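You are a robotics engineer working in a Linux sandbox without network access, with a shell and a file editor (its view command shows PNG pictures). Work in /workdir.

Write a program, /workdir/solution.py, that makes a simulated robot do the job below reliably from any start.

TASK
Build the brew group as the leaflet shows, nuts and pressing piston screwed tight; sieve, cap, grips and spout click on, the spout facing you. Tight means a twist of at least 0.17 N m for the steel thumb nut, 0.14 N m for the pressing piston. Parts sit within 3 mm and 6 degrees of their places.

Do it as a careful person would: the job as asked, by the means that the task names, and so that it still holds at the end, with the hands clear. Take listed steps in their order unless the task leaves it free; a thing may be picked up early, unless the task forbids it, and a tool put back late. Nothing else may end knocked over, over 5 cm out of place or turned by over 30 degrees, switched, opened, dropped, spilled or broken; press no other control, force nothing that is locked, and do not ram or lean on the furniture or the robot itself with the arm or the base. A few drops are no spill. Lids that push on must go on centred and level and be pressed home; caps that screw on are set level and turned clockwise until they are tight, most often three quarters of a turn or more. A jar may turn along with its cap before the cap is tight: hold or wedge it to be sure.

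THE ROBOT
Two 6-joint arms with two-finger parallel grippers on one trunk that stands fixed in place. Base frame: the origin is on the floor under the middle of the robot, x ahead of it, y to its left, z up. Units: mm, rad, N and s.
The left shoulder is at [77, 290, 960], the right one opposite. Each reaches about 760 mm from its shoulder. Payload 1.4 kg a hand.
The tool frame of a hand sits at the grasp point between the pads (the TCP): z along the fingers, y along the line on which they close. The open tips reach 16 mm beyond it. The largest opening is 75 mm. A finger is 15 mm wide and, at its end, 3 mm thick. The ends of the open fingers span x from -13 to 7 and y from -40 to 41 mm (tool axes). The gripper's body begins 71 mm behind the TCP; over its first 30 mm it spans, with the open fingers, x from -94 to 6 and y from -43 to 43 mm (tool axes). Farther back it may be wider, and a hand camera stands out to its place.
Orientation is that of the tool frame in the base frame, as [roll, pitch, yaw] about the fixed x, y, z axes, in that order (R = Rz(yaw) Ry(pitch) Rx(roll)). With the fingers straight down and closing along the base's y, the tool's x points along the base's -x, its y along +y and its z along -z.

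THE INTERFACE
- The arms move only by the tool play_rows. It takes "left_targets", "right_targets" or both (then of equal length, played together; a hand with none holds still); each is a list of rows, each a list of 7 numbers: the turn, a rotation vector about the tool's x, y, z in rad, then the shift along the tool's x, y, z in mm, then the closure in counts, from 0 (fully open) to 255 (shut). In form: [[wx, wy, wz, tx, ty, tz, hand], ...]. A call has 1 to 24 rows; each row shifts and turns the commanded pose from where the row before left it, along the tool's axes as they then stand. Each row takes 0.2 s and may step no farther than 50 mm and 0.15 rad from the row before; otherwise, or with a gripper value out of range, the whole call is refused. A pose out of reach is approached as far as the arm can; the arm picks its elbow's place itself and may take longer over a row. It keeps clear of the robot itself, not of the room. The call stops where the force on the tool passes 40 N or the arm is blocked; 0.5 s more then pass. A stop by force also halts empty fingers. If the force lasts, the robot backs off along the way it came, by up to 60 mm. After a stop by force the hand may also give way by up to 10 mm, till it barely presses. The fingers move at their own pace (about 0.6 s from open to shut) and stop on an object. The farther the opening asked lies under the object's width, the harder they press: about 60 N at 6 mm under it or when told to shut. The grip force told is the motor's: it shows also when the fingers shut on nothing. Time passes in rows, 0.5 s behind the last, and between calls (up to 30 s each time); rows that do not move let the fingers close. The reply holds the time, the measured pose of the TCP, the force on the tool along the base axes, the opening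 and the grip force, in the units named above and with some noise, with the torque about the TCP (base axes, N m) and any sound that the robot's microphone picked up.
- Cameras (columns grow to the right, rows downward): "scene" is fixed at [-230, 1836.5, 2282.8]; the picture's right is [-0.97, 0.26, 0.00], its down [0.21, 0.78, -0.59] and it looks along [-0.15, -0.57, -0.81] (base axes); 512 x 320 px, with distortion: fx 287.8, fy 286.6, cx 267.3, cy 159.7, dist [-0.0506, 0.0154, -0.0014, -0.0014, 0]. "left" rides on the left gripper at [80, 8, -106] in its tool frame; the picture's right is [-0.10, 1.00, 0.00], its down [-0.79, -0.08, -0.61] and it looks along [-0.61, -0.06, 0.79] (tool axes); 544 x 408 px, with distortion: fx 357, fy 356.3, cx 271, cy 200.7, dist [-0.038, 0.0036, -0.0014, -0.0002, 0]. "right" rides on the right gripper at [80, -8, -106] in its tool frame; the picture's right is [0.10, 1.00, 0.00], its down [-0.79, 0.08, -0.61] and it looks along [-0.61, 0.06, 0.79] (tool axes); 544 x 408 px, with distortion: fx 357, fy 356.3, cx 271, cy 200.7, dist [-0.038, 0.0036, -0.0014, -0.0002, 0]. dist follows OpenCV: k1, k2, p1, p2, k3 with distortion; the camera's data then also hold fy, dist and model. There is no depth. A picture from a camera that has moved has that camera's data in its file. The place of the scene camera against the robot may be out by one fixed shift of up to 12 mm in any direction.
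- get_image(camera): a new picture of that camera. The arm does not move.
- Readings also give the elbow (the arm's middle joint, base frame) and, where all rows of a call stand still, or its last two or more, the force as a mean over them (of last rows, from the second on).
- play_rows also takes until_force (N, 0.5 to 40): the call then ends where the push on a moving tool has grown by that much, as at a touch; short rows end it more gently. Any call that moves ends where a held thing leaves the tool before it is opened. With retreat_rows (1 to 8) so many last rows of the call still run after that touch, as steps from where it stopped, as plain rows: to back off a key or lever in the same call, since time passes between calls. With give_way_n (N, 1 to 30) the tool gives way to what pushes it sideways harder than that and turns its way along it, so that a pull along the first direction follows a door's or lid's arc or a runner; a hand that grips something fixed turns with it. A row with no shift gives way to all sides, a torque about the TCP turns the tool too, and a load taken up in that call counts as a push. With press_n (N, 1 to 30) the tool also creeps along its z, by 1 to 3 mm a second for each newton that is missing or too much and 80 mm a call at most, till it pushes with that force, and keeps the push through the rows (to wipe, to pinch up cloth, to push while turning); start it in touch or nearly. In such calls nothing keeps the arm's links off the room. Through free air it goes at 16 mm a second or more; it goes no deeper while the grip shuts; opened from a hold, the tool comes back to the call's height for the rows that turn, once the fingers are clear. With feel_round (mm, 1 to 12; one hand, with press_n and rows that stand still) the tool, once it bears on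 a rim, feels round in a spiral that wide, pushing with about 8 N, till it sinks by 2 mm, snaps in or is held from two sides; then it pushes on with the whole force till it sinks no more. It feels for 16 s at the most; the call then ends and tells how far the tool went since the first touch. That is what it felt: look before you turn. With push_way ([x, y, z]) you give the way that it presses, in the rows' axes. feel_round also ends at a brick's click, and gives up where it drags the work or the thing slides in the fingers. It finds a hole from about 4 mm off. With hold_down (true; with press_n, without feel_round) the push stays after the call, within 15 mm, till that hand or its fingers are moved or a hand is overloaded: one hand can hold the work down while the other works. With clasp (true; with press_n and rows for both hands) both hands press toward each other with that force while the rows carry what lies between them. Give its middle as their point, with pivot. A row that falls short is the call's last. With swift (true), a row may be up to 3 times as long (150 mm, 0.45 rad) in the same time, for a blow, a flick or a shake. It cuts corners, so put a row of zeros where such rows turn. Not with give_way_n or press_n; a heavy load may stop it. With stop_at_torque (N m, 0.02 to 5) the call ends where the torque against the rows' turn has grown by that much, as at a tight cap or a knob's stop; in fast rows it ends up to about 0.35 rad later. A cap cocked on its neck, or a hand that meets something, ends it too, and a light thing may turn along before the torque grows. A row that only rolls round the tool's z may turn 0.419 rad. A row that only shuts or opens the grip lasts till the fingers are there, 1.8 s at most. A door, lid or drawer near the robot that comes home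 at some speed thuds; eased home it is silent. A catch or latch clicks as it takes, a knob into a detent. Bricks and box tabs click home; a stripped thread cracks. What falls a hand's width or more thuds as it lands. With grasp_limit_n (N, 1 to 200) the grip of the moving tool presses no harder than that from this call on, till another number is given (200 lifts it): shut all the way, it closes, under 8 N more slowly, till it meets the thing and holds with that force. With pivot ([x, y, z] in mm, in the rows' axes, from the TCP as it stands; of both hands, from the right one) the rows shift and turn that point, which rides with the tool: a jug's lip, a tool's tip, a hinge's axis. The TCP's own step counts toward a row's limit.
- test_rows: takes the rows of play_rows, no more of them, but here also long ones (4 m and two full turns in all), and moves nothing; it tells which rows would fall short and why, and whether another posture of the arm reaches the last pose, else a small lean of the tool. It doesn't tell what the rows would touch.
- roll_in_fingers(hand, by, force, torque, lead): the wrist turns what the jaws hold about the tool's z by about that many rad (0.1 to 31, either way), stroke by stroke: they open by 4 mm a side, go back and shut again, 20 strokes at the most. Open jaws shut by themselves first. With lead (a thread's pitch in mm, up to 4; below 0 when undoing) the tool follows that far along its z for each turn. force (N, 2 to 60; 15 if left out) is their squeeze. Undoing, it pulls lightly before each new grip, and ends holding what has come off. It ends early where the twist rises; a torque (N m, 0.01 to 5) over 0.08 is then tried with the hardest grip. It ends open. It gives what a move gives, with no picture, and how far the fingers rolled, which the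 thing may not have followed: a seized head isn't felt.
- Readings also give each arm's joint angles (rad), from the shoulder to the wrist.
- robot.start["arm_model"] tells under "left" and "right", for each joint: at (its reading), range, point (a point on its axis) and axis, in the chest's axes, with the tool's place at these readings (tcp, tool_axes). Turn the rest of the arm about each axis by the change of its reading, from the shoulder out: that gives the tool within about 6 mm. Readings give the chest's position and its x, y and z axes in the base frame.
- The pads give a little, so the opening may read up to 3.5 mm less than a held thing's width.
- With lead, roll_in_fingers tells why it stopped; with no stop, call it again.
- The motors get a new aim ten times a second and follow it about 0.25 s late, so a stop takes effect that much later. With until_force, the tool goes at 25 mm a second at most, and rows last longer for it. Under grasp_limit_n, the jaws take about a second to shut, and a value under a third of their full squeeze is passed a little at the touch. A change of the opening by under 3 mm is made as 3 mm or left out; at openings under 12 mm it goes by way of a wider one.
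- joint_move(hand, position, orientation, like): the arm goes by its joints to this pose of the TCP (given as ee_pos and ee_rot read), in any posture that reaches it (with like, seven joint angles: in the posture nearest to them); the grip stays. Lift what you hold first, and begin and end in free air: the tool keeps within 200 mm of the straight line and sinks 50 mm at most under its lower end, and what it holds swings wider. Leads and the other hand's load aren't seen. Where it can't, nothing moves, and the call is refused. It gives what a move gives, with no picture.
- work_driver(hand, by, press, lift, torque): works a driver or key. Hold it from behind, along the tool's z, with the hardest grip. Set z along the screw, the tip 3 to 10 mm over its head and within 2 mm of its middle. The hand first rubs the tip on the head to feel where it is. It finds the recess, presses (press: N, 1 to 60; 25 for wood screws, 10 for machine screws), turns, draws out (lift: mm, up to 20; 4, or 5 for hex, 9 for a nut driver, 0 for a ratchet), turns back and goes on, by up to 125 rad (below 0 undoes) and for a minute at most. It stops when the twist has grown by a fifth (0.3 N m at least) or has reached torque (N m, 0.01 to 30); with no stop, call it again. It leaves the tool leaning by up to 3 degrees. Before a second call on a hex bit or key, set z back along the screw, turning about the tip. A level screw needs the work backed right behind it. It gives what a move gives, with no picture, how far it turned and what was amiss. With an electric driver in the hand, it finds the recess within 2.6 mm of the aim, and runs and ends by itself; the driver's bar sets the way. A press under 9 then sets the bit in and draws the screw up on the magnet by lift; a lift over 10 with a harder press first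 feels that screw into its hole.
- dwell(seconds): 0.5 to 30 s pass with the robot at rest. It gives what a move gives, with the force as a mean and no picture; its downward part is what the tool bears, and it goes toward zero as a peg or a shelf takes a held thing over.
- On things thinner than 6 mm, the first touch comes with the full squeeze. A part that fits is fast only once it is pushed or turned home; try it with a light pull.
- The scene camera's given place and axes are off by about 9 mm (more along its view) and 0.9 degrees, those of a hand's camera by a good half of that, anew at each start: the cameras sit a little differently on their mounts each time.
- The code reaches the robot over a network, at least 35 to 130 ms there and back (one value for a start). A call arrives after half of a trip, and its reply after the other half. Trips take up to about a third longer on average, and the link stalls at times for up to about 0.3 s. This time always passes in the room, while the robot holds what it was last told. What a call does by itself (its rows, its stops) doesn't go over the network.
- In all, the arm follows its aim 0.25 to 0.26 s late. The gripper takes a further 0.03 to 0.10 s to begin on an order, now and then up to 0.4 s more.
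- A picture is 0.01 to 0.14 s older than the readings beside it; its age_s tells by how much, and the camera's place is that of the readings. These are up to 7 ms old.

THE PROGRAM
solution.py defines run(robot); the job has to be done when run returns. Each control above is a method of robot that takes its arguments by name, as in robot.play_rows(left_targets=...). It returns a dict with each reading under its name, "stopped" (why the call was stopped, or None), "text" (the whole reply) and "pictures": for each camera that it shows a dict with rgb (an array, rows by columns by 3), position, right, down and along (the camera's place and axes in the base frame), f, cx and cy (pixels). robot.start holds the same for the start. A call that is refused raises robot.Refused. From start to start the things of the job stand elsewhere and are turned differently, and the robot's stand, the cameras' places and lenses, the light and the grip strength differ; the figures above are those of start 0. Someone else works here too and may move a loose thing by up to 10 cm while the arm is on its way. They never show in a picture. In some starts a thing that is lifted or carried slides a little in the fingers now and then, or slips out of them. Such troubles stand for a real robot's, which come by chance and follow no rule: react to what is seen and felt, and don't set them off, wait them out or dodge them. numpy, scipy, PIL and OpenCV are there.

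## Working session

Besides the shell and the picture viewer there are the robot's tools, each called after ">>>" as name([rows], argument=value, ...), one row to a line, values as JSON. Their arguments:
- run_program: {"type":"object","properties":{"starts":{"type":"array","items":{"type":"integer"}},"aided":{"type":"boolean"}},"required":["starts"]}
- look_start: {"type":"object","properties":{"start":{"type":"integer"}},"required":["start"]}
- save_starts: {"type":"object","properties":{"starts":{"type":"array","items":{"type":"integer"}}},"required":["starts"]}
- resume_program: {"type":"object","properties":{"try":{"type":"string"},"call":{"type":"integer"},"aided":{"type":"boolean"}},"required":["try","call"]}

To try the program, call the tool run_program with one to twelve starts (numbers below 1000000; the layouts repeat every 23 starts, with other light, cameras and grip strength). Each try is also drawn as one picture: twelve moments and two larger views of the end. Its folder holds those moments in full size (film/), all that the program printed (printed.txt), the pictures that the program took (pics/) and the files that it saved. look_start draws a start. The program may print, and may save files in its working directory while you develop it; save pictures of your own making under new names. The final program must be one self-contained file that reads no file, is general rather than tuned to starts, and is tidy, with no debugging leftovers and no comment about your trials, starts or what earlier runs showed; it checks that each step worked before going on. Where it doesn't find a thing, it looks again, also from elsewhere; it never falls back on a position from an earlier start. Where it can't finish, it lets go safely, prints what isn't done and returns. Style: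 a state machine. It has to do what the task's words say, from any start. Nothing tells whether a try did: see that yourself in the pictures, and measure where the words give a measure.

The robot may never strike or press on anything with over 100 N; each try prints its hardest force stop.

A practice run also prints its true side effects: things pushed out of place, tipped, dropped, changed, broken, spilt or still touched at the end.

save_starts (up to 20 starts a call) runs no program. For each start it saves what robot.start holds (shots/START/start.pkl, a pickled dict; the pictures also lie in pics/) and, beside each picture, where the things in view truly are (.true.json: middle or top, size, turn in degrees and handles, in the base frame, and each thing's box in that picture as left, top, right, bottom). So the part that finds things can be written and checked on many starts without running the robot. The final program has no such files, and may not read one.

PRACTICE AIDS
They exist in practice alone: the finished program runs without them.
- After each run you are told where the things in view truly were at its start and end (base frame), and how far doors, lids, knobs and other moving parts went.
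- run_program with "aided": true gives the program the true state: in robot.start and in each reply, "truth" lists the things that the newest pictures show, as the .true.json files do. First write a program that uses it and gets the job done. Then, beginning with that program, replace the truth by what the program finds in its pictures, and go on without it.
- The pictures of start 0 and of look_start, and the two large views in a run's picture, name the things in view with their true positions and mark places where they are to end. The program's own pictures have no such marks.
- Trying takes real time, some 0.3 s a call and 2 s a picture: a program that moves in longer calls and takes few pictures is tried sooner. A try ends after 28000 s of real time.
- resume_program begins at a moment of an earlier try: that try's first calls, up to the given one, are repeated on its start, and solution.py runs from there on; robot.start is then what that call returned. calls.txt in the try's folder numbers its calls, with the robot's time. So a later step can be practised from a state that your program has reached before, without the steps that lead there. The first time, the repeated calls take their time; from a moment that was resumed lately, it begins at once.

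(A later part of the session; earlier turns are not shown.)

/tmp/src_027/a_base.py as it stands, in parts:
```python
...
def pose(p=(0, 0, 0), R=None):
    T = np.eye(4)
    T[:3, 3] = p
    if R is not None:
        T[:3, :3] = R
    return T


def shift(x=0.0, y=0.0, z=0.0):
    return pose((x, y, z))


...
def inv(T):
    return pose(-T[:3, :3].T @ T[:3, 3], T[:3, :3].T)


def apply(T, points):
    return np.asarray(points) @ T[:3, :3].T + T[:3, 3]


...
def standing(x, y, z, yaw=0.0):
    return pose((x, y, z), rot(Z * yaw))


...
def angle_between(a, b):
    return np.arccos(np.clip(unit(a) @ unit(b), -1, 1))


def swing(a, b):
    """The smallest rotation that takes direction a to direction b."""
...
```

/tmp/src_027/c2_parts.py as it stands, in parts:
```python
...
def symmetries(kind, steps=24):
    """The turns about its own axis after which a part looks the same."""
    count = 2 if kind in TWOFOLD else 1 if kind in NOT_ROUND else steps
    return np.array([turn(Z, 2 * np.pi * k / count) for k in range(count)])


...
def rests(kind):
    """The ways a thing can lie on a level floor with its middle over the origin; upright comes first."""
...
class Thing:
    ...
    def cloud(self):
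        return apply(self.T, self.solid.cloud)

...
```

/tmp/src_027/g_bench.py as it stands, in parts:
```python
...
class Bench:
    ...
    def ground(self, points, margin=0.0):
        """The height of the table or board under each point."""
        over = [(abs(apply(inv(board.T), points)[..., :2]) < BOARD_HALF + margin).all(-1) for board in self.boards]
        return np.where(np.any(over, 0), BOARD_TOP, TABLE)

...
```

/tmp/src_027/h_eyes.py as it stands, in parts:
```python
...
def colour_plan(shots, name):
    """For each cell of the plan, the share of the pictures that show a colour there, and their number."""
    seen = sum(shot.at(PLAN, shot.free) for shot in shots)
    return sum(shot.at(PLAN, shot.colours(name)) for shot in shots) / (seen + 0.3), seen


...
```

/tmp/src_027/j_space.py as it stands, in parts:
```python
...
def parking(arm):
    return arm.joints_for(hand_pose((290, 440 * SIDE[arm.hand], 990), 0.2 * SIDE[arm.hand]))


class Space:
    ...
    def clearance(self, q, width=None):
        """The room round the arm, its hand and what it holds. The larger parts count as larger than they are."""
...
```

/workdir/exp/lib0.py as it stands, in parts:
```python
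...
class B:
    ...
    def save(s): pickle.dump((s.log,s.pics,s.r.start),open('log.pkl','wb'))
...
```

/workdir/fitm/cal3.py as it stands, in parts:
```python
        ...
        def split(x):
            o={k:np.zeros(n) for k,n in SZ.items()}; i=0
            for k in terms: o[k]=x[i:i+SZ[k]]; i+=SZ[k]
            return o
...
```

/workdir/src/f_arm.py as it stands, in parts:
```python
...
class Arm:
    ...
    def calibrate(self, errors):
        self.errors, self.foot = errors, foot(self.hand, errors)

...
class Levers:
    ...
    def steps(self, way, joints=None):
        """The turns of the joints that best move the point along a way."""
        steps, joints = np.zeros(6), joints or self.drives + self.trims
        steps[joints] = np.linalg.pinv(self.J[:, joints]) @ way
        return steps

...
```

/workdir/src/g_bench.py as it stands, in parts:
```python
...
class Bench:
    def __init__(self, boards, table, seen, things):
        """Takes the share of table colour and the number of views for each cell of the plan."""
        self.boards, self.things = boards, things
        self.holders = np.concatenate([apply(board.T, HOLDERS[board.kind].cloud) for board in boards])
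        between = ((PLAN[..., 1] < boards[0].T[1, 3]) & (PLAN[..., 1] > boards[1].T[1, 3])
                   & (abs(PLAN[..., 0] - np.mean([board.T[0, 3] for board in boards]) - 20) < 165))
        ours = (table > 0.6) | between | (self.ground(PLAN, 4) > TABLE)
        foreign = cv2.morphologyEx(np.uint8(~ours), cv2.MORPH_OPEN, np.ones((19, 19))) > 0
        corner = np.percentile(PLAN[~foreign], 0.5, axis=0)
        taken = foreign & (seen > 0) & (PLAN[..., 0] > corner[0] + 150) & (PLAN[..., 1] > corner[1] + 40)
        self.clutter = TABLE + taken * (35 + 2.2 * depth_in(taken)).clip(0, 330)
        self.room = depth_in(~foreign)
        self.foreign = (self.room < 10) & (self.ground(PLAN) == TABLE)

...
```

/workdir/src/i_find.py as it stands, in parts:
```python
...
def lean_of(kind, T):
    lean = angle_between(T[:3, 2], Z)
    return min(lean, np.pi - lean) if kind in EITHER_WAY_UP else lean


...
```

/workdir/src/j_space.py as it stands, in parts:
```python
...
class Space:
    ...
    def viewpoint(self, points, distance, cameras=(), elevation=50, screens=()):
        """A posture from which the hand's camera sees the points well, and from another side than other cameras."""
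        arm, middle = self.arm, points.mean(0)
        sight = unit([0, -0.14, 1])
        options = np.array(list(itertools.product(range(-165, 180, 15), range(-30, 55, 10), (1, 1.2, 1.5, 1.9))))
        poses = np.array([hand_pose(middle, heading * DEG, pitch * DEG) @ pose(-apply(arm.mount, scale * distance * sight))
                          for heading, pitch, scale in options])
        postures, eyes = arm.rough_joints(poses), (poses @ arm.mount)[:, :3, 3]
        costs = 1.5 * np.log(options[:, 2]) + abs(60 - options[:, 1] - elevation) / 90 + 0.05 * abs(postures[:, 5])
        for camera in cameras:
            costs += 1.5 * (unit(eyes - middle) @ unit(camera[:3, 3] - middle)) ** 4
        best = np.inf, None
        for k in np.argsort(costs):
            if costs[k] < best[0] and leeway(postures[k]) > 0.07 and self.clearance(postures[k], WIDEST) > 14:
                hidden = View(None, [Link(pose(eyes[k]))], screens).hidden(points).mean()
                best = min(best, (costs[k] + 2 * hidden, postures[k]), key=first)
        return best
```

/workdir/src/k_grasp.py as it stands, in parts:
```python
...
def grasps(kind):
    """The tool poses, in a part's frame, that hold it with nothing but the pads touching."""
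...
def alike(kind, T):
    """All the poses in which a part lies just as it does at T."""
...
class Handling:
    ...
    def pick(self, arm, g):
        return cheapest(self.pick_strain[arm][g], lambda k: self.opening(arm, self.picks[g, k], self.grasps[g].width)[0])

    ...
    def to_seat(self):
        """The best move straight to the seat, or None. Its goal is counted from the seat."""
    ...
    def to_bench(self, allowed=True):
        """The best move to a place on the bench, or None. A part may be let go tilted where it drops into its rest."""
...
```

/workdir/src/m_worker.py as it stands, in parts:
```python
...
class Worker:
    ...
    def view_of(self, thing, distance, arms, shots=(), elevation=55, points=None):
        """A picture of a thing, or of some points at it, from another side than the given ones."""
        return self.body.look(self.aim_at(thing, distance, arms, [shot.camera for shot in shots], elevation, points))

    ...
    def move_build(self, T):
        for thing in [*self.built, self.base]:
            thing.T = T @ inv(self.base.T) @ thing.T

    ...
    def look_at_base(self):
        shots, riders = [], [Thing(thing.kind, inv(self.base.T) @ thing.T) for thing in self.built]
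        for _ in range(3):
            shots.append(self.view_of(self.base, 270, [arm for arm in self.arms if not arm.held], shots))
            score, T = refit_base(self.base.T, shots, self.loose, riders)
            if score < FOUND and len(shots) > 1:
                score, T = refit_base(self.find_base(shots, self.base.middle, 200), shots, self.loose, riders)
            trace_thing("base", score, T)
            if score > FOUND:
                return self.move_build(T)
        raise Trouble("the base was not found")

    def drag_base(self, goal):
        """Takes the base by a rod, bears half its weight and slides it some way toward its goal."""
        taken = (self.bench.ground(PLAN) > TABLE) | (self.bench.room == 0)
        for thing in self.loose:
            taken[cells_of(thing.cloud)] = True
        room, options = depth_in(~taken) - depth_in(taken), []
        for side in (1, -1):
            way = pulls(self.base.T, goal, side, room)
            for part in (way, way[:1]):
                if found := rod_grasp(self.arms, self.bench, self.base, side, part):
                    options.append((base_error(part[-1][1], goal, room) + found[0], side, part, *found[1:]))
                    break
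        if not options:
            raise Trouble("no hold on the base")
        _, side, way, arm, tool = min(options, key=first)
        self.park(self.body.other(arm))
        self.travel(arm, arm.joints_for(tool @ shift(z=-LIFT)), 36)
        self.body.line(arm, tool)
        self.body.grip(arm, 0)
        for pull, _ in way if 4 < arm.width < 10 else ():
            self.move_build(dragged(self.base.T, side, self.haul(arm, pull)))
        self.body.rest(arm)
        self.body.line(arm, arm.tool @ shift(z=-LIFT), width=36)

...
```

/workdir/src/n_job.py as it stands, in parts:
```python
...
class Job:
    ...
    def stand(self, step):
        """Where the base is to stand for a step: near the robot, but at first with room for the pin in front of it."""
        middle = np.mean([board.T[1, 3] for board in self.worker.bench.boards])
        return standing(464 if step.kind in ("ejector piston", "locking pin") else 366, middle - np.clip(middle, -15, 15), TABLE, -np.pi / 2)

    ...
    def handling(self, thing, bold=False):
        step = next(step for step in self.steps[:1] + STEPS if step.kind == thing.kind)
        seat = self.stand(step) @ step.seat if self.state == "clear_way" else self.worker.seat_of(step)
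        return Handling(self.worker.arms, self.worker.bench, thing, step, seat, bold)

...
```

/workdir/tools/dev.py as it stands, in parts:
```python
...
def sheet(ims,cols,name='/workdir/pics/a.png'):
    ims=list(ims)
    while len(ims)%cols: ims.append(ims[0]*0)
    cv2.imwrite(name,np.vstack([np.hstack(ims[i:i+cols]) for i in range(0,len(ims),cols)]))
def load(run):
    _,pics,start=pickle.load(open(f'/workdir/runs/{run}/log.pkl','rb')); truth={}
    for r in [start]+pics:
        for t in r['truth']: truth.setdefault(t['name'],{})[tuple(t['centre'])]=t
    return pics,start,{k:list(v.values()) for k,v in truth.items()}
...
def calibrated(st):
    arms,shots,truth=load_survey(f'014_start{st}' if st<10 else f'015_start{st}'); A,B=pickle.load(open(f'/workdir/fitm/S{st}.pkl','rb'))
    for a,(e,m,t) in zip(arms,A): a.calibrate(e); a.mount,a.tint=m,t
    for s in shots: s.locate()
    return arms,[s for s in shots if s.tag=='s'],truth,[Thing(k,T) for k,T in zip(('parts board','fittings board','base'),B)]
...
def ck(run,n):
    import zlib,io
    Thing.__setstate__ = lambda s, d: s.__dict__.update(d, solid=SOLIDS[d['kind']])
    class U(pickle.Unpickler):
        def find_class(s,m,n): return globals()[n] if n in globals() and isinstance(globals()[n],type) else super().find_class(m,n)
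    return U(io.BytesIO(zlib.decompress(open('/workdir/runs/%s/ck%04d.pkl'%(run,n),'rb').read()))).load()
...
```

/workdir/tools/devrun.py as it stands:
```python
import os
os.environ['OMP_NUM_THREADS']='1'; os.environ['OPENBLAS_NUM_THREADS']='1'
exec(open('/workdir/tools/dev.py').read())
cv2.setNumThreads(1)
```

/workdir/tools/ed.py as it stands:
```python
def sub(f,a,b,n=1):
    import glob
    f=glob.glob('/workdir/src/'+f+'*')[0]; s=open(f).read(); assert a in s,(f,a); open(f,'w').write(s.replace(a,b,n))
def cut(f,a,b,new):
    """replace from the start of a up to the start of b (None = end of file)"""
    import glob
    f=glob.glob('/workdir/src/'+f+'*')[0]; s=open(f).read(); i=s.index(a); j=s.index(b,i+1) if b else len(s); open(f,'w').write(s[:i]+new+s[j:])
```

View /workdir/pics/a.png

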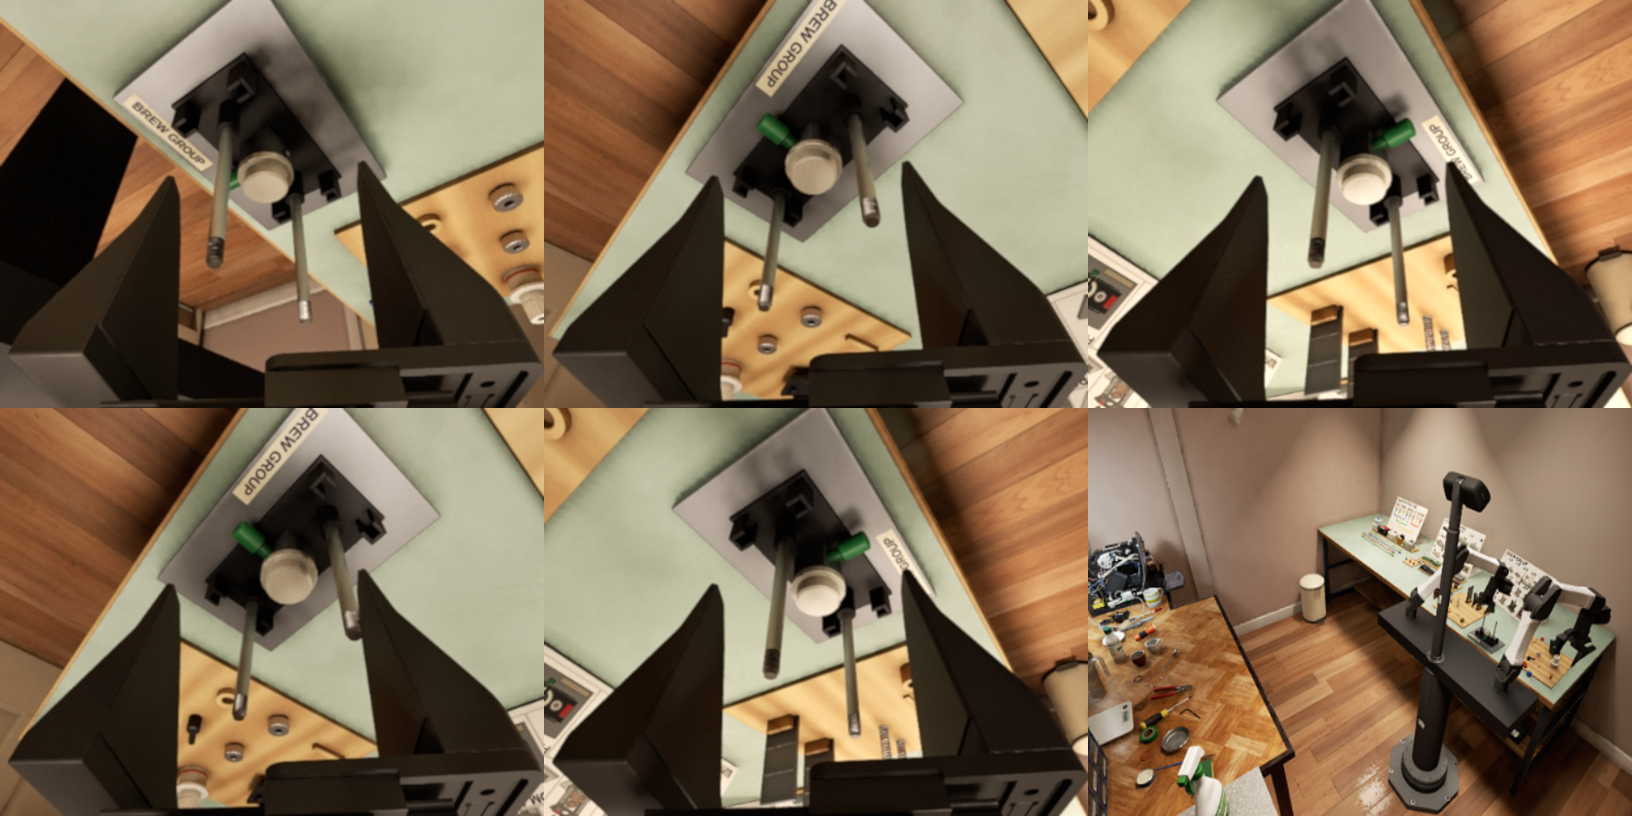

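```bash
cd /workdir; python3 -c "
from PIL import Image
m=Image.open('runs/028_start19/film.png'); print(m.size); a=Image.open('runs/028_start19/film/11_768s.png'); print(a.size)
w,h=a.size; a.crop((int(w*.52),int(h*.35),int(w*.9),int(h*.7))).resize((1200,int(1200*.35*h/.38/w)),Image.LANCZOS).save('pics/a.png')"; ls runs/028_start19/film
```

```text
(1280, 1000)
(640, 400)
00_0s.png
01_29s.png
02_55s.png
03_109s.png
04_139s.png
05_214s.png
06_270s.png
07_339s.png
08_428s.png
09_503s.png
10_623s.png
11_768s.png
```

View /workdir/runs/028_start19/film.png

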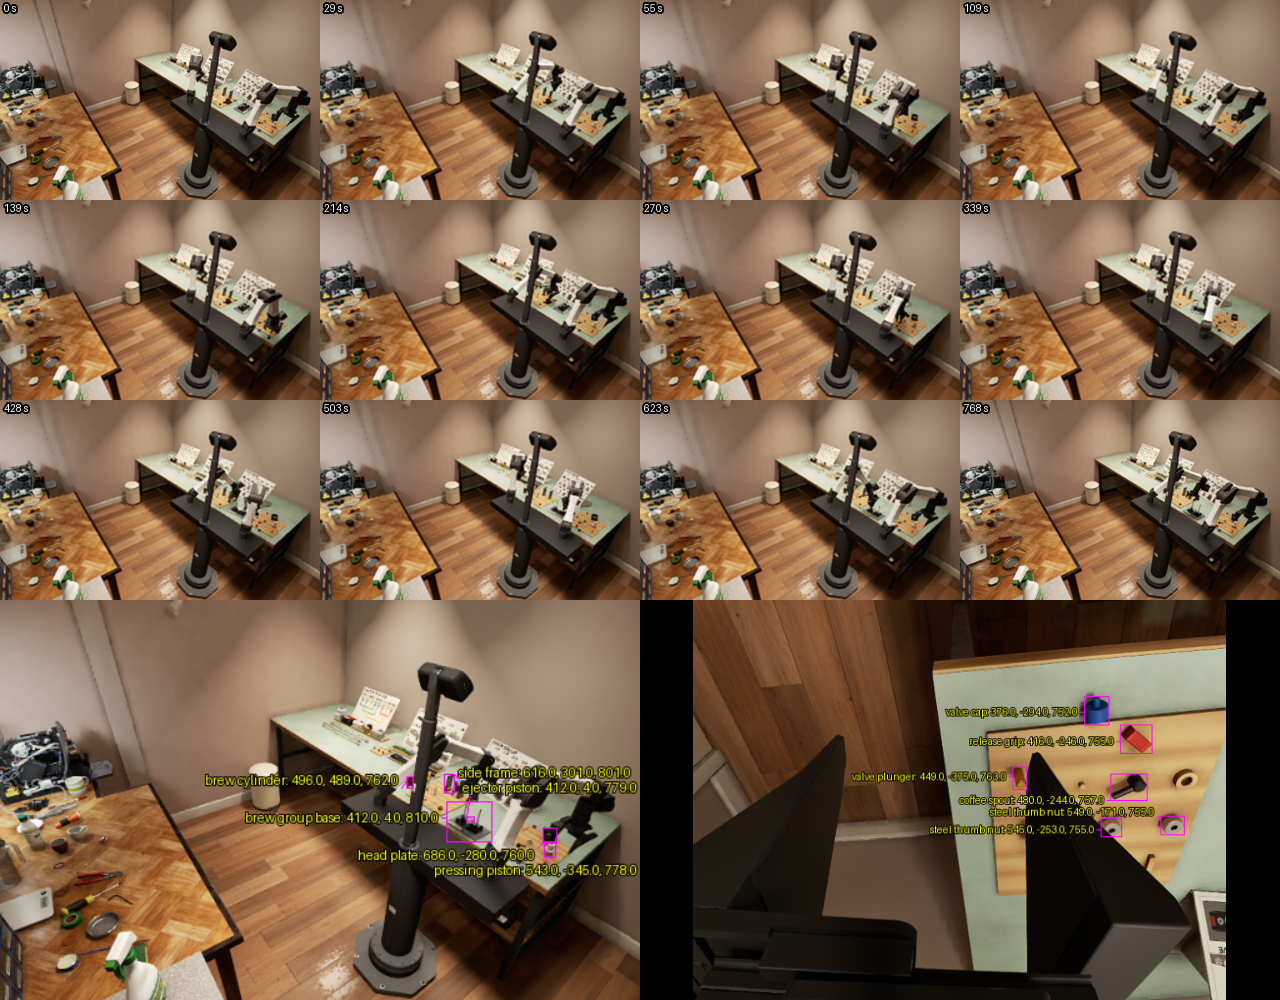

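```bash
cd /workdir; cat > /tmp/h.py <<'E'
exec(open('/workdir/tools/devrun.py').read())
import glob
for st in (6,10,11,12,13,14,15,17,18,19):
    run=f'028_start{st}'; c=max(int(f[-8:-4]) for f in glob.glob(f'/workdir/runs/{run}/ck*.pkl')); W=ck(run,c).worker
    ys=abs(PLAN[0,:,1])<100
    print(st,round(np.linalg.det(W.base.T),6),'edge',np.percentile(PLAN[(W.bench.room[:,ys]>0).argmax(0),0,0],(10,50,90)),[b.T[:2,3].round() for b in W.bench.boards])
E
python3 /tmp/h.py; grep -n -A7 "^def inv" src/a_base.py; grep -h "misfit" runs/028*/out.txt | sed -E 's/ *[0-9]+ +misfit ([a-z ]+) ([-0-9.]+) .*/\1 \2/' | sort | awk '{v=$NF; $NF=""; a[$0]=a[$0]" "v} END{for(k in a) print k a[k]}'
```

```text
6 1.000068 edge [284. 284. 284.] [array([467., 431.]), array([ 495., -126.])]
10 1.000047 edge [284. 284. 284.] [array([467., 282.]), array([ 498., -273.])]
11 1.0 edge [336. 336. 336.] [array([526., 374.]), array([ 541., -177.])]
12 1.000023 edge [284. 284. 284.] [array([503., 239.]), array([ 492., -326.])]
13 1.000465 edge [284. 284. 284.] [array([491., 341.]), array([ 516., -228.])]
14 1.00001 edge [284. 284. 284.] [array([489., 283.]), array([ 501., -263.])]
15 1.166178 edge [336. 336. 336.] [array([533., 279.]), array([ 539., -276.])]
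17 1.0 edge [284. 284. 284.] [array([483., 389.]), array([ 505., -170.])]
18 0.999999 edge [232. 236. 236.] [array([444., 326.]), array([ 466., -239.])]
19 1.258915 edge [332. 336. 336.] [array([528., 284.]), array([ 541., -272.])]
65:def inv(T):
66-    return pose(-T[:3, :3].T @ T[:3, 3], T[:3, :3].T)
67-
68-
69-def apply(T, points):
70-    return np.asarray(points) @ T[:3, :3].T + T[:3, 3]
71-
72-
side frame  0.45 0.51 0.57 0.57 0.58 0.63 0.66 0.67
plunger  0.61
cylinder  0.59 0.64 0.66 0.72
thumb nut  0.29 0.31 0.31 0.33 0.33 0.33 0.34 0.34 0.36 0.37 0.37 0.38 0.38 0.39 0.4 0.4 0.43 0.44 0.44 0.47 0.5 0.5 0.53 0.54 0.55 0.59 0.63
sieve  0.44 0.54 0.57 0.58
piston ring  0.25 0.31 0.35 0.39 0.42 0.44 0.44 0.47 0.48 0.48 0.53 0.54 0.57 0.57 0.59 0.62 0.65 0.66
spring  0.42 0.44 0.45 0.53 0.56 0.57 0.57 0.62
ejector piston  0.55 0.57 0.57 0.58 0.59 0.62 0.64 0.65 0.67
locking pin  0.42 0.53 0.54 0.59 0.59 0.61 0.63 0.71
head plate  0.53 0.58 0.59 0.59 0.64 0.66 0.67 0.69
pressing piston  0.57 0.65 0.69 0.72
```

```bash
cd /workdir; cp -r src /tmp/src_028; cat > /tmp/e.py <<'E'
exec(open('/workdir/tools/ed.py').read())
cut('a_','def inv(T):','def apply','')
s=open('/workdir/src/a_base.py').read(); print(s[:s.index('def ')])
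sub('j_','''self.clearance(postures[k], WIDEST) > 14:''','''all(self.clearance(postures[k], w) > 14 for w in (WIDEST, 24)):''')
sub('g_','''        self.foreign = (self.room''','''        self.near_edge = np.median(PLAN[(self.room[:, abs(PLAN[0, :, 1]) < 100] > 0).argmax(0), 0, 0])
        self.foreign = (self.room''')
sub('n_','''        middle = np.mean([board.T[1, 3] for board in self.worker.bench.boards])
        return standing(464 if step.kind in ("ejector piston", "locking pin") else 366, middle - np.clip(middle, -15, 15), TABLE, -np.pi / 2)''',
'''        bench = self.worker.bench
        ahead = 464 if step.kind in ("ejector piston", "locking pin") else np.clip(bench.near_edge + 42, 366, 385)
        middle = np.mean([board.T[1, 3] for board in bench.boards])
        return standing(ahead, middle - np.clip(middle, -15, 15), TABLE, -np.pi / 2)''')
sub('m_','''| (self.bench.room == 0)
''','''| (self.bench.room == 0) & (PLAN[..., 0] > self.bench.near_edge + 20)
''')
sub('m_','self.view_of(self.base, 270,','self.view_of(self.base, 290,')
E
python3 /tmp/e.py; grep -n "inv(" src/*.py | grep -v " inv(\|(inv(\|=inv(\|\[inv(" | head
```

```text
"""Builds the brew group with two soft arms and their hand cameras.

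Every thing has a geometric model that is fitted to the edges in the pictures. The same fits calibrate
the arms, find the loose parts, tell how a part sits in the fingers and check it once it is placed.
Lengths are in mm, angles in rad, poses are 4 x 4 matrices in the robot's base frame.
"""
import collections
import contextlib
import functools
import heapq
import itertools
import operator

import cv2
import numpy as np
from scipy.optimize import least_squares, linprog
from scipy.spatial import ConvexHull, cKDTree
from scipy.spatial.transform import Rotation

DEG = np.pi / 180
X, Y, Z = np.eye(3)
RANDOM = np.random.default_rng(0)
first = operator.itemgetter(0)


class Trouble(Exception):
    """A step did not go as planned."""


# ---------------------------------------------------------------- poses


src/a_base.py:76:    D = np.linalg.inv(A) @ B
src/d_vision.py:10:            self.information = np.diag(spread ** -2) if spread.ndim == 1 else np.linalg.inv(spread)
src/d_vision.py:212:    covariance = np.linalg.inv(normal)
src/f_arm.py:148:        steps[joints] = np.linalg.pinv(self.J[:, joints]) @ way
src/h_eyes.py:187:        self.weight = np.linalg.inv(np.linalg.cholesky(tool.covariance * reaches[-1] ** 2 + MODEL_NOISE))
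src/i_find.py:79:        trial.links[1] = Link(T, 4 * np.linalg.inv(link.information))
```

```bash
cd /workdir; cat > /tmp/e.py <<'E'
exec(open('/workdir/tools/ed.py').read())
sub('a_','first = operator','inv = np.linalg.inv\nfirst = operator')
E
sed -i 's/np\.linalg\.inv(/inv(/g' src/*.py; python3 /tmp/e.py; cat fitm/mock.py; for d in runs/02[0-8]*; do [ -f $d/out.txt ] && echo -n "$(basename $d):$(grep -m1 '== choose' $d/out.txt | awk '{print $1}') "; done; ls fitm/D*.pkl
```

```text
exec(open('/workdir/tools/devrun.py').read())
class Mock:
    class Refused(Exception): pass
    def __init__(s,w): s.w=w; s.q={a.hand:a.q.copy() for a in w.arms}; s.T={a.hand:forward(a.hand,a.aim) for a in w.arms}; s.width={a.hand:a.width for a in w.arms}; s.t=0; s.obj=10
    def reading(s):
        r=dict(text='',stopped=None,time=s.t)
        for h,q in s.q.items(): sd=SIDE[h]; r.update({h+'_joint angles':[-sd*q[0],q[1],0,q[2],q[3],sd*q[4]+np.pi/2,sd*q[5]],h+'_ee_pos':forward(h,q)[:3,3],h+'_gripper_width':s.width[h],h+'_contact_force':0,h+'_ft_torque':[0,0,0]})
        return r
    def play_rows(s,swift=False,grasp_limit_n=None,stop_at_torque=None,**kw):
        (k,rows),=kw.items(); h=k.split('_')[0]; a=s.w.body.arms[h]; assert len(rows)<=24
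        for r in rows:
            assert np.linalg.norm(r[:3])<=.15*(3 if swift else 1) and np.linalg.norm(r[3:6])<=50*(3 if swift else 1)
            s.T[h]=nudge(s.T[h],np.r_[r[3:6],r[:3]]); aim=inverse(h,s.T[h])+RANDOM.normal(0,.0015,6); d,f=a.resistance(aim); e=aim+d-s.q[h]
            s.q[h]=np.where(abs(e)>1.15*f,aim+d-np.sign(e)*f,s.q[h]); s.t+=.2; s.width[h]=75*(1-r[6]/255) if r[6]<255 else s.obj-1.5
        return s.reading()
    def joint_move(s,hand,position,orientation): s.T[hand]=pose(position,Rotation.from_euler('xyz',orientation).as_matrix()); return s.reading()
def mocked(run,n):
    job=ck(run,n); w=job.worker; m=Mock(w); w.body.robot=Counted(m); DEV.t0=time.time(); DEV.limit=1e9
    for a in w.arms: a.__dict__.setdefault('bias',np.zeros(6))
    w.bench.holders=np.concatenate([apply(b.T,HOLDERS[b.kind].cloud) for b in w.bench.boards])
    w.body.snapped=False; job.visits,job.faults,job.seat,job.steps=collections.Counter(),[],None,list(STEPS)
    class S:
        def __init__(s,arm): s.arm=arm; s.camera=arm.tool@arm.mount; DEV.calls+=1; DEV.pics+=1
    w.body.look=S; w.measure=lambda shots,holder=None,free=None:({t:.6 for t in [w.base,*w.built]+([holder.held] if holder else [])},{a:np.eye(4) for a in w.arms})
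    def last(arm,th): return .6,np.zeros(3)
    w.last_look=last; co=w.close_on
    def close(th,mv,tool): m.obj=mv.grasp.width; return co(th,mv,tool)
    w.close_on=close
    def insp(th):
        s=w.view_of(th,160+1.2*th.solid.radius,w.arms); w.view_of(th,160+1.2*th.solid.radius,w.arms,[s]); return True
    w.inspect=insp; w.search=lambda steps:None
    def lab(): m.obj=8; w.view_of(w.base,270,[a for a in w.arms if not a.held])
    w.look_at_base=lab; sc=w.screw; pd=w.put_down
    def put(mv):
        th=mv.arm.held; pd(mv); up=mv.goal[2,:3]
        c=[u for r in rests(th.kind) for u in alike(th.kind,r)[:,2,:3]] if th.kind in NOT_ROUND else [(r@S_)[2,:3]*f for r in rests(th.kind) for S_ in symmetries(th.kind,360) for f in ([[1,1,1],[1,-1,-1]] if th.kind in EITHER_WAY_UP else [1])]
        u=max(c,key=lambda u:u@up); mid=apply(mv.goal,th.solid.middle); th.T=pose(mid,swing(mv.goal[:3,:3]@u,Z))@pose(-mid)@mv.goal; th.T=shift(z=(w.bench.ground(th.cloud)-th.cloud[:,2]).max())@th.T
    w.put_down=put
    def screw(th,st): sc(th,st); th.T=w.seat_of(st); return True
    w.screw=screw; DEV.peek=False; w.drag_force=0.1; db=w.drag_base
    def drag(g): w.drag_force=.3; db(g); w.move_build(g)
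    w.drag_base=drag
    def push(*a): w.body.snapped=True; DEV.calls+=1
    w.body.push=push
    return job
trace_motion=lambda *a:None; true_in=lambda *a:''
def trace_state(job): trace('==',job.state,job.steps[0].kind if job.steps else '',f'cpu {time.process_time():.0f} pics {DEV.pics} t {DEV.time:.0f}')
if __name__=='__main__': mocked(sys.argv[1],int(sorted(glob.glob(f'/workdir/runs/{sys.argv[1]}/ck*'))[1][-8:-4])).run()
020_start1:42 020_start12:42 020_start16:42 021_start1:42 021_start12:42 021_start16:42 022_start12:316 023_start10:42 023_start16:42 023_start8:42 024_start1: 024_start2: 024_start3: 024_start4: 025_start10:66 025_start12:69 025_start13:68 025_start16:69 025_start4:66 025_start5:67 025_start7:69 026_start10: 026_start16: 026_start4: 026_start5: 027_start10: 027_start12: 027_start16: 027_start4: 027_start5: 028_start10:66 028_start11:68 028_start12:71 028_start13:68 028_start14:67 028_start15:70 028_start17:67 028_start18:66 028_start19:71 028_start6:69 fitm/D0.pkl
fitm/D1.pkl
fitm/D2.pkl
fitm/D3.pkl
fitm/D4.pkl
fitm/D5.pkl
fitm/D6.pkl
fitm/D7.pkl
fitm/D8.pkl
fitm/D9.pkl
```

```bash
cd /workdir; cat > fitm/scenes.py <<'E'
exec(open('/workdir/tools/devrun.py').read())
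out={}
for st in range(20):
    if st<10 and st not in (4,5,6,7):
        arms,shots,truth,B=calibrated(st); bench=Bench(B[:2],*colour_plan(shots,'table'),[]); things=pickle.load(open(f'/workdir/fitm/D{st}.pkl','rb'))
    else:
        run=f'025_start{st}' if st in (4,5,7,16) else f'028_start{st}'
        w=ck(run,int(sorted(glob.glob(f'/workdir/runs/{run}/ck*'))[1][-8:-4])).worker; arms,bench=w.arms,w.bench; things=[(t.kind,t.T) for t in bench.things]
    out[st]=dict(arms=[(a.hand,a.errors,a.mount) for a in arms],boards=[(b.kind,b.T) for b in bench.boards],maps={k:getattr(bench,k) for k in('clutter','room','foreign')},things=things)
    print(st,len(things),end='; ')
pickle.dump(out,open('/workdir/fitm/scenes.pkl','wb'))
E
python3 fitm/scenes.py; cat > fitm/plan2.py <<'E'
import sys; exec(open('/workdir/tools/devrun.py').read())
SC=pickle.load(open('/workdir/fitm/scenes.pkl','rb'))
def scene(st):
    d=SC[st]; arms=[]
    for h,e,m in d['arms']:
        a=Arm.__new__(Arm); a.hand,a.mount,a.held,a.width,a.slack=h,m,None,75,np.zeros(6); a.calibrate(e); a.q=parking(a); arms.append(a)
    b=Bench.__new__(Bench); b.__dict__.update(d['maps']); b.boards=[Thing(*t) for t in d['boards']]; b.things=[Thing(*t) for t in d['things']]
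    b.holders=np.concatenate([apply(x.T,HOLDERS[x.kind].cloud) for x in b.boards]); b.near_edge=np.median(PLAN[(b.room[:,abs(PLAN[0,:,1])<100]>0).argmax(0),0,0])
    w=Worker.__new__(Worker); w.arms,w.bench,w.base,w.built=arms,b,b.things[0],{}
    j=Job.__new__(Job); j.worker,j.steps,j.state=w,list(STEPS),'fetch'; return j
def d(m):
    if m is None: return 'NONE'
    return f"{m.cost:.1f}{m.arm.hand[0]} p{angle_between(m.pick[:3,2],-Z)/DEG:.0f}/{angle_between((m.goal@m.grasp.T)[:3,2],-Z)/DEG:.0f} w{m.grasp.width:.0f}+{m.opening-m.grasp.width:.0f}"
def land(th,goal,bench):
    up=goal[2,:3]
    c=[u for r in rests(th.kind) for u in alike(th.kind,r)[:,2,:3]] if th.kind in NOT_ROUND else [(r@S_)[2,:3]*f for r in rests(th.kind) for S_ in symmetries(th.kind,360) for f in ([[1,1,1],[1,-1,-1]] if th.kind in EITHER_WAY_UP else [1])]
    u=max(c,key=lambda u:u@up); mid=apply(goal,th.solid.middle); th.T=pose(mid,swing(goal[:3,:3]@u,Z))@pose(-mid)@goal; th.T=shift(z=(bench.ground(th.cloud)-th.cloud[:,2]).max())@th.T
def plan(j,th):
    H=j.handling(th); direct=m=H.to_seat()
    if direct is None or direct.cost>3:
        det=H.to_bench() or j.handling(th,True).to_bench()
        if direct is None or det and det.cost+1<direct.cost: m=det
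    return m,m is direct and m is not None
if hasattr(Job,'plan'): plan=lambda j,th: j.plan(th)
def solve(j,th,most=5):
    o=f'{th.kind[:7]} {th.middle[:2].round().astype(int).tolist()} L{lean_of(th.kind,th.T)/DEG:.0f}:'; t0=time.time()
    for n in range(most):
        m,direct=plan(j,th); o+=' '+d(m)
        if m is None or direct: break
        land(th,m.goal,j.worker.bench); o+=f'>L{lean_of(th.kind,th.T)/DEG:.0f}'
    return direct,n,m,o+f' {time.time()-t0:.0f}s'+('' if direct else ' FAIL')
def advance(j,th):
    w=j.worker; st=j.steps.pop(0)
    if th is None: th=Thing(st.kind,None); w.bench.things.append(th)
    th.T=w.base.T@st.seat; w.built[th]=st
    if j.steps: w.move_build(j.stand(j.steps[0]))
def upto(st,kind):
    j=scene(st); w=j.worker; w.move_build(j.stand(j.steps[0]))
    while j.steps[0].kind!=kind: advance(j,next((t for t in w.loose if t.kind==j.steps[0].kind),None))
    return j,[t for t in w.loose if t.kind==kind]
if __name__=='__main__':
  for st in map(int,sys.argv[1:]):
    j=scene(st); w=j.worker; w.move_build(j.stand(j.steps[0]))
    while j.steps:
        th=min((t for t in w.loose if t.kind==j.steps[0].kind),key=lambda t:np.linalg.norm(t.middle-w.base.middle),default=None)
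        if th is None: print(st,'missing',j.steps[0].kind)
        else:
            ok,n,m,o=solve(j,th)
            if not ok or n or m.cost>3: print(st,o,flush=True)
        advance(j,th)
E
(python3 fitm/plan2.py 0 1 2 3 4 5 6 7 8 9 > /tmp/p1.txt 2>&1 &  python3 fitm/plan2.py 10 11 12 13 14 15 16 17 18 19 > /tmp/p2.txt 2>&1; wait); cat /tmp/p1.txt /tmp/p2.txt
```

```text
0 19; 1 19; 2 19; 3 19; 4 19; 5 19; 6 19; 7 19; 8 19; 9 18; 10 18; 11 19; 12 18; 13 19; 14 19; 15 19; 16 18; 17 19; 18 19; 19 18; 0 locking [340, 306] L86: 2.1l p2/6 w14+20>L90 2.1l p0/0 w14+20>L90 2.1l p0/0 w14+20>L90 2.1l p0/0 w14+20>L90 2.1l p0/0 w14+20>L90 51s FAIL
0 head pl [595, -229] L8: 3.3r p23/30 w58+17 3s
0 plunger [347, -75] L89: 4.0r p41/40 w12+12>L0 1.1r p10/10 w12+20 11s
0 grip [442, -81] L21: 2.0l p21/0 w14+20>L0 1.4l p10/10 w30+20 4s
1 locking [344, 318] L86: 3.0l p22/18 w14+20>L90 1.9r p42/48 w14+20 10s
1 head pl [626, -250] L10: 3.6r p47/40 w58+18>L0 3.0r p20/20 w58+18 5s
1 cap [401, -51] L0: NONE 10s FAIL
2 head pl [587, -111] L6: 4.0r p34/30 w58+7 3s
2 spout [350, -277] L0: 1.9r p0/0 w16+20>L0 1.9r p20/20 w40+20 1s
2 grip [422, -272] L0: 3.0r p30/30 w30+20 3s
3 locking [517, 506] L92: 4.2l p37/26 w14+20>L90 1.9r p42/48 w14+20 9s
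3 spout [372, -23] L55: NONE 2s FAIL
3 grip [332, -85] L90: 8.8l p10/10 w30+7>L90 2.8l p20/40 w30+20>L0 1.3l p0/0 w30+20 5s
5 cap [268, -75] L132: 4.5r p8/40 w24+20>L90 2.4r p30/40 w24+20>L0 1.7l p10/10 w24+20 7s
5 grip [306, 20] L23: 1.7l p18/30 w14+20>L0 1.0l p0/0 w30+20 3s
6 locking [518, 555] L90: 3.0l p24/24 w14+20>L90 2.0r p42/48 w14+20 9s
6 plunger [384, -193] L0: 1.1l p30/30 w12+20>L0 0.7l p0/0 w12+20 3s
6 spout [337, -136] L90: 8.1l p7/12 w40+12>L90 7.8l p7/12 w40+12>L90 7.8l p7/12 w40+12>L90 7.8l p7/12 w40+12>L90 7.8l p7/12 w40+12>L90 4s FAIL
7 locking [669, 256] L90: NONE 15s FAIL
7 spout [649, -166] L0: 3.2r p30/30 w40+20 1s
8 locking [612, 177] L90: 3.0l p30/30 w14+20>L90 1.9r p42/48 w14+20 15s
8 head pl [636, -162] L10: 3.1r p33/40 w58+17>L0 1.4l p20/20 w58+18 3s
8 spout [425, -169] L0: 1.6r p0/0 w16+20>L0 1.6r p10/10 w16+20 1s
8 grip [376, -105] L4: 1.6l p4/0 w14+20>L0 1.4l p10/10 w30+20 2s
8 grip [326, -246] L90: 2.9r p20/40 w30+20>L0 1.5r p10/10 w30+20 2s
9 missing ejector piston
9 locking [413, 408] L86: 2.9l p10/6 w14+20>L90 1.9r p42/48 w14+20 11s
9 spout [450, -115] L90: 7.3r p21/21 w40+20>L90 8.6r p7/21 w40+12>L90 8.5r p7/21 w40+12>L90 8.5r p7/21 w40+12>L90 8.5r p7/21 w40+12>L90 5s FAIL
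9 grip [363, -134] L21: NONE 4s FAIL
10 thumb n [634, -286] L66: 2.6r p24/34 w25+20>L46 2.4r p36/10 w25+20 5s
10 missing cap
11 locking [414, 323] L90: 3.4l p6/6 w14+20>L90 3.1l p18/18 w14+20>L90 1.9l p42/48 w14+20 19s
11 head pl [698, -185] L15: NONE 3s FAIL
11 grip [410, -37] L26: NONE 5s FAIL
11 grip [641, -26] L0: 3.0r p40/40 w14+20>L0 1.5r p10/10 w30+20 2s
12 locking [329, 264] L79: 2.2l p5/6 w14+20>L90 1.9r p42/48 w14+20 11s
12 missing pressing piston
12 plunger [737, -329] L0: 2.4r p50/40 w12+20>L0 0.8r p0/0 w12+20 3s
12 grip [393, -173] L90: 8.8r p30/20 w30+20>L90 3.0l p30/30 w30+20>L0 1.0r p0/0 w30+20 4s
13 locking [676, 347] L90: NONE 13s FAIL
13 head pl [634, -100] L7: 3.6r p37/40 w58+17 2s
13 grip [649, -238] L0: 2.5r p30/20 w14+20>L0 1.4r p10/10 w30+20 4s
14 head pl [617, -291] L10: 4.0r p21/30 w58+7 2s
15 locking [590, 391] L90: 2.3l p12/12 w14+20>L90 1.9l p42/48 w14+20 8s
15 plunger [628, -139] L1: 1.4r p31/30 w12+20>L0 1.0r p10/10 w12+20 3s
15 grip [499, -138] L27: 2.4r p8/10 w14+20>L0 1.9r p10/10 w30+20 4s
16 head pl [650, -151] L17: NONE 2s FAIL
16 missing thumb nut
16 spout [657, -290] L30: 2.8r p32/26 w16+7>L24 1.6l p34/10 w16+20 1s
17 head pl [630, -229] L4: 3.2r p30/30 w58+17 2s
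18 locking [312, 283] L90: 2.1l p0/0 w14+20>L90 1.9l p42/48 w14+20 9s
18 grip [284, -190] L0: 1.8r p0/0 w30+20>L0 2.1r p20/20 w30+20 3s
19 locking [642, 143] L90: 2.8l p33/20 w14+20>L90 1.9l p42/48 w14+20 6s
19 head pl [687, -283] L9: 3.0r p31/40 w58+18 1s
19 missing thumb nut
19 cap [380, -291] L126: 5.0r p14/20 w24+20>L90 1.6r p30/30 w24+20>L0 1.0r p0/0 w24+20 8s
19 grip [483, -143] L0: 1.7r p0/0 w14+20>L0 1.4r p10/10 w30+20 2s
19 grip [694, -201] L21: 2.3r p40/40 w14+20>L0 1.5r p10/10 w30+20 2s
```

```bash
cd /workdir; cat > fitm/fail.py <<'E'
__name__='x'; exec(open('/workdir/fitm/plan2.py').read())
ims=[]
for a in sys.argv[1:]:
    st,kind,*xy=a.split(':'); kind=next(k for k in HOLDS if kind in k); j,ths=upto(int(st),kind); w=j.worker
    th=min(ths,key=lambda t:abs(t.middle[0]-float(xy[0])) if xy else 0)
    S=400/(2*th.solid.radius+110); im=np.full((400,400,3),255,np.uint8)
    def px(p): return (200+S*(th.middle[:2]-p[:,:2])[:,::-1]).astype(int)
    for b in w.bench.boards: cv2.fillPoly(im,[px(apply(b.T,[(-145,-135,0),(145,-135,0),(145,135,0),(-145,135,0)]))],(240,220,170))
    cl=PLAN[w.bench.clutter>TABLE]
    for p in px(cl): cv2.circle(im,tuple(map(int,p)),2,(0,160,0),-1)
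    for pts,c in [(w.bench.holders,(150,110,40))]+[(t.cloud,(60,60,200) if t is not th else (220,30,30)) for t in w.bench.things]:
        pts=pts[np.argsort(pts[:,2])]
        for p,z in zip(px(pts),pts[:,2]): cv2.circle(im,tuple(map(int,p)),2,tuple(int(v*np.clip(.4+(z-740)/40,.4,1.15)) for v in c),-1)
    cv2.putText(im,a,(5,15),0,.5,(0,0,0)); ims.append(im)
    for bold in (False,True):
        H=j.handling(th,bold); o=[]; ok=0
        for arm,g in H.pairs:
            ok+=np.isfinite(H.pick(arm,g)[0])
            for k in np.where(np.isfinite(H.pick_strain[arm][g]))[0]: o.append((H.pick_strain[arm][g][k],arm,g,k))
        o.sort(key=first); res=[]
        for c,arm,g,k in o[:150]:
            y=why(H.spaces[arm],H.picks[g,k],H.grasps[g].width+7); y.pop('leeway',0); res.append((min(y.values(),default=9),round(c,1),arm.hand[0],H.grasps[g].width,y))
        res.sort(key=first,reverse=True); print(a,'bold' if bold else '',th.middle.round(),'reach',len(o),'ok',ok,res[:2])
sheet(ims,4)
E
python3 fitm/fail.py 1:cap 3:spout 7:pin 9:grip:363 11:plate 11:grip:410 13:pin 16:plate
```

```text
1:cap  [401. -51. 752.] reach 191 ok 0 [(-1, 0.1, 'l', 23.9, {'f+:floor': 3, 'f+:base92': -1, 'f+:cap60': 3, 'f-:floor': 3, 'f-:base92': -1, 'f-:side f26': -1, 'f-:cap60': 3, 'palm:side f26': 1, 'cam:head p48': 1, 'wrist': 4}), (-2, 0.0, 'r', 23.9, {'f+:floor': 2, 'f+:base92': -2, 'f+:side f26': 2, 'f+:cap60': 3, 'f-:floor': 2, 'f-:base92': 3, 'f-:cap60': 3, 'cam:head p48': 0, 'cam:side f26': 6})]
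1:cap bold [401. -51. 752.] reach 570 ok 0 [(-1, 0.1, 'l', 23.9, {'f+:floor': 3, 'f+:base92': -1, 'f+:cap60': 3, 'f-:floor': 3, 'f-:base92': -1, 'f-:side f26': -1, 'f-:cap60': 3, 'palm:side f26': 1, 'cam:head p48': 1, 'wrist': 4}), (-2, 0.0, 'r', 23.9, {'f+:floor': 2, 'f+:base92': -2, 'f+:side f26': 0, 'f+:cap60': 3, 'f-:floor': 2, 'f-:base92': 0, 'f-:cap60': 3, 'cam:head p48': 0})]
3:spout  [372. -23. 746.] reach 14 ok 0 [(-1, 1.3, 'l', 39.8, {'f+:spout63': 3, 'f-:floor': -1, 'f-:spout63': 3, 'cam:head p29': 1, 'cam:thumb 20': 0}), (-3, 1.5, 'r', 39.8, {'f+:floor': -3, 'f+:head p29': 0, 'f+:spout63': 3, 'f-:head p29': -3, 'f-:spout63': 4})]
3:spout bold [372. -23. 746.] reach 45 ok 2 [(-1, 1.3, 'l', 39.8, {'f+:spout63': 3, 'f-:floor': -1, 'f-:spout63': 3, 'cam:head p29': 1, 'cam:thumb 20': 0}), (-1, 1.8, 'r', 39.8, {'f+:base77': 5, 'f+:spout63': 3, 'f-:floor': -1, 'f-:spout63': 4, 'cam:head p29': 4})]
7:pin  [669. 256. 747.] reach 85 ok 0 [(0, 1.8, 'l', 13.9, {'f+:lockin44': 4, 'f-:floor': 0, 'f-:lockin44': 3, 'cam:side f93': 0}), (-1, 2.3, 'l', 60.2, {'f+:floor': 1, 'f+:side f93': -1, 'f+:lockin44': 3, 'f-:floor': 1, 'f-:lockin44': 4})]
7:pin bold [669. 256. 747.] reach 251 ok 36 [(1, 2.2, 'l', 60.2, {'f+:floor': 1, 'f+:side f93': 4, 'f+:lockin44': 3, 'f-:floor': 1, 'f-:lockin44': 4, 'palm:side f93': 2, 'cam:cylind85': 6}), (1, 2.2, 'l', 60.2, {'f+:floor': 1, 'f+:side f93': 4, 'f+:lockin44': 3, 'f-:floor': 1, 'f-:lockin44': 4, 'palm:side f93': 2, 'cam:cylind85': 6})]
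9:grip:363  [ 363. -134.  756.] reach 74 ok 8 [(3, 0.6, 'r', 14, {'f+:holder': 6, 'f+:grip00': 3, 'f-:floor': 3, 'f-:grip00': 3}), (3, 0.6, 'r', 14, {'f+:holder': 6, 'f+:grip00': 3, 'f-:floor': 3, 'f-:grip00': 3})]
9:grip:363 bold [ 363. -134.  756.] reach 220 ok 8 [(3, 0.6, 'r', 14, {'f+:holder': 6, 'f+:grip00': 3, 'f-:floor': 3, 'f-:grip00': 3}), (3, 0.6, 'r', 14, {'f+:holder': 6, 'f+:grip00': 3, 'f-:floor': 3, 'f-:grip00': 3})]
11:plate  [ 698. -185.  755.] reach 0 ok 0 []
11:plate bold [ 698. -185.  755.] reach 0 ok 0 []
11:grip:410  [410. -37. 754.] reach 66 ok 6 [(3, 0.7, 'r', 14, {'f+:grip85': 3, 'f-:floor': 3, 'f-:grip85': 3}), (3, 0.7, 'r', 14, {'f+:grip85': 3, 'f-:floor': 3, 'f-:grip85': 3})]
11:grip:410 bold [410. -37. 754.] reach 204 ok 6 [(3, 0.7, 'r', 14, {'f+:grip85': 3, 'f-:floor': 3, 'f-:grip85': 3}), (3, 0.7, 'r', 14, {'f+:grip85': 3, 'f-:floor': 3, 'f-:grip85': 3})]
13:pin  [676. 347. 747.] reach 18 ok 0 [(-7, 0.9, 'l', 13.9, {'f+:side f88': -6, 'f+:lockin54': 3, 'f-:floor': 2, 'f-:side f88': 0, 'f-:lockin54': 4, 'palm:side f88': -7, 'cam:side f88': -2, 'wrist': 0}), (-7, 1.1, 'l', 13.9, {'f+:side f88': -2, 'f+:lockin54': 4, 'f-:floor': -3, 'f-:lockin54': 3, 'palm:side f88': -1, 'palm:side f31': -2, 'cam:side f88': -7, 'wrist': -7})]
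13:pin bold [676. 347. 747.] reach 67 ok 0 [(-6, 1.4, 'l', 13.9, {'f+:side f88': 1, 'f+:lockin54': 6, 'f-:floor': 0, 'f-:side f88': 5, 'f-:lockin54': -1, 'palm:side f88': 3, 'palm:side f31': -3, 'cam:side f88': -6, 'wrist': -2}), (-7, 0.4, 'l', 13.9, {'f+:floor': 5, 'f+:side f88': -4, 'f+:lockin54': -1, 'f-:floor': -1, 'f-:lockin54': 6, 'palm:side f88': -4, 'cam:side f88': -7, 'wrist': 1})]
16:plate  [ 650. -151.  754.] reach 0 ok 0 []
16:plate bold [ 650. -151.  754.] reach 0 ok 0 []
```

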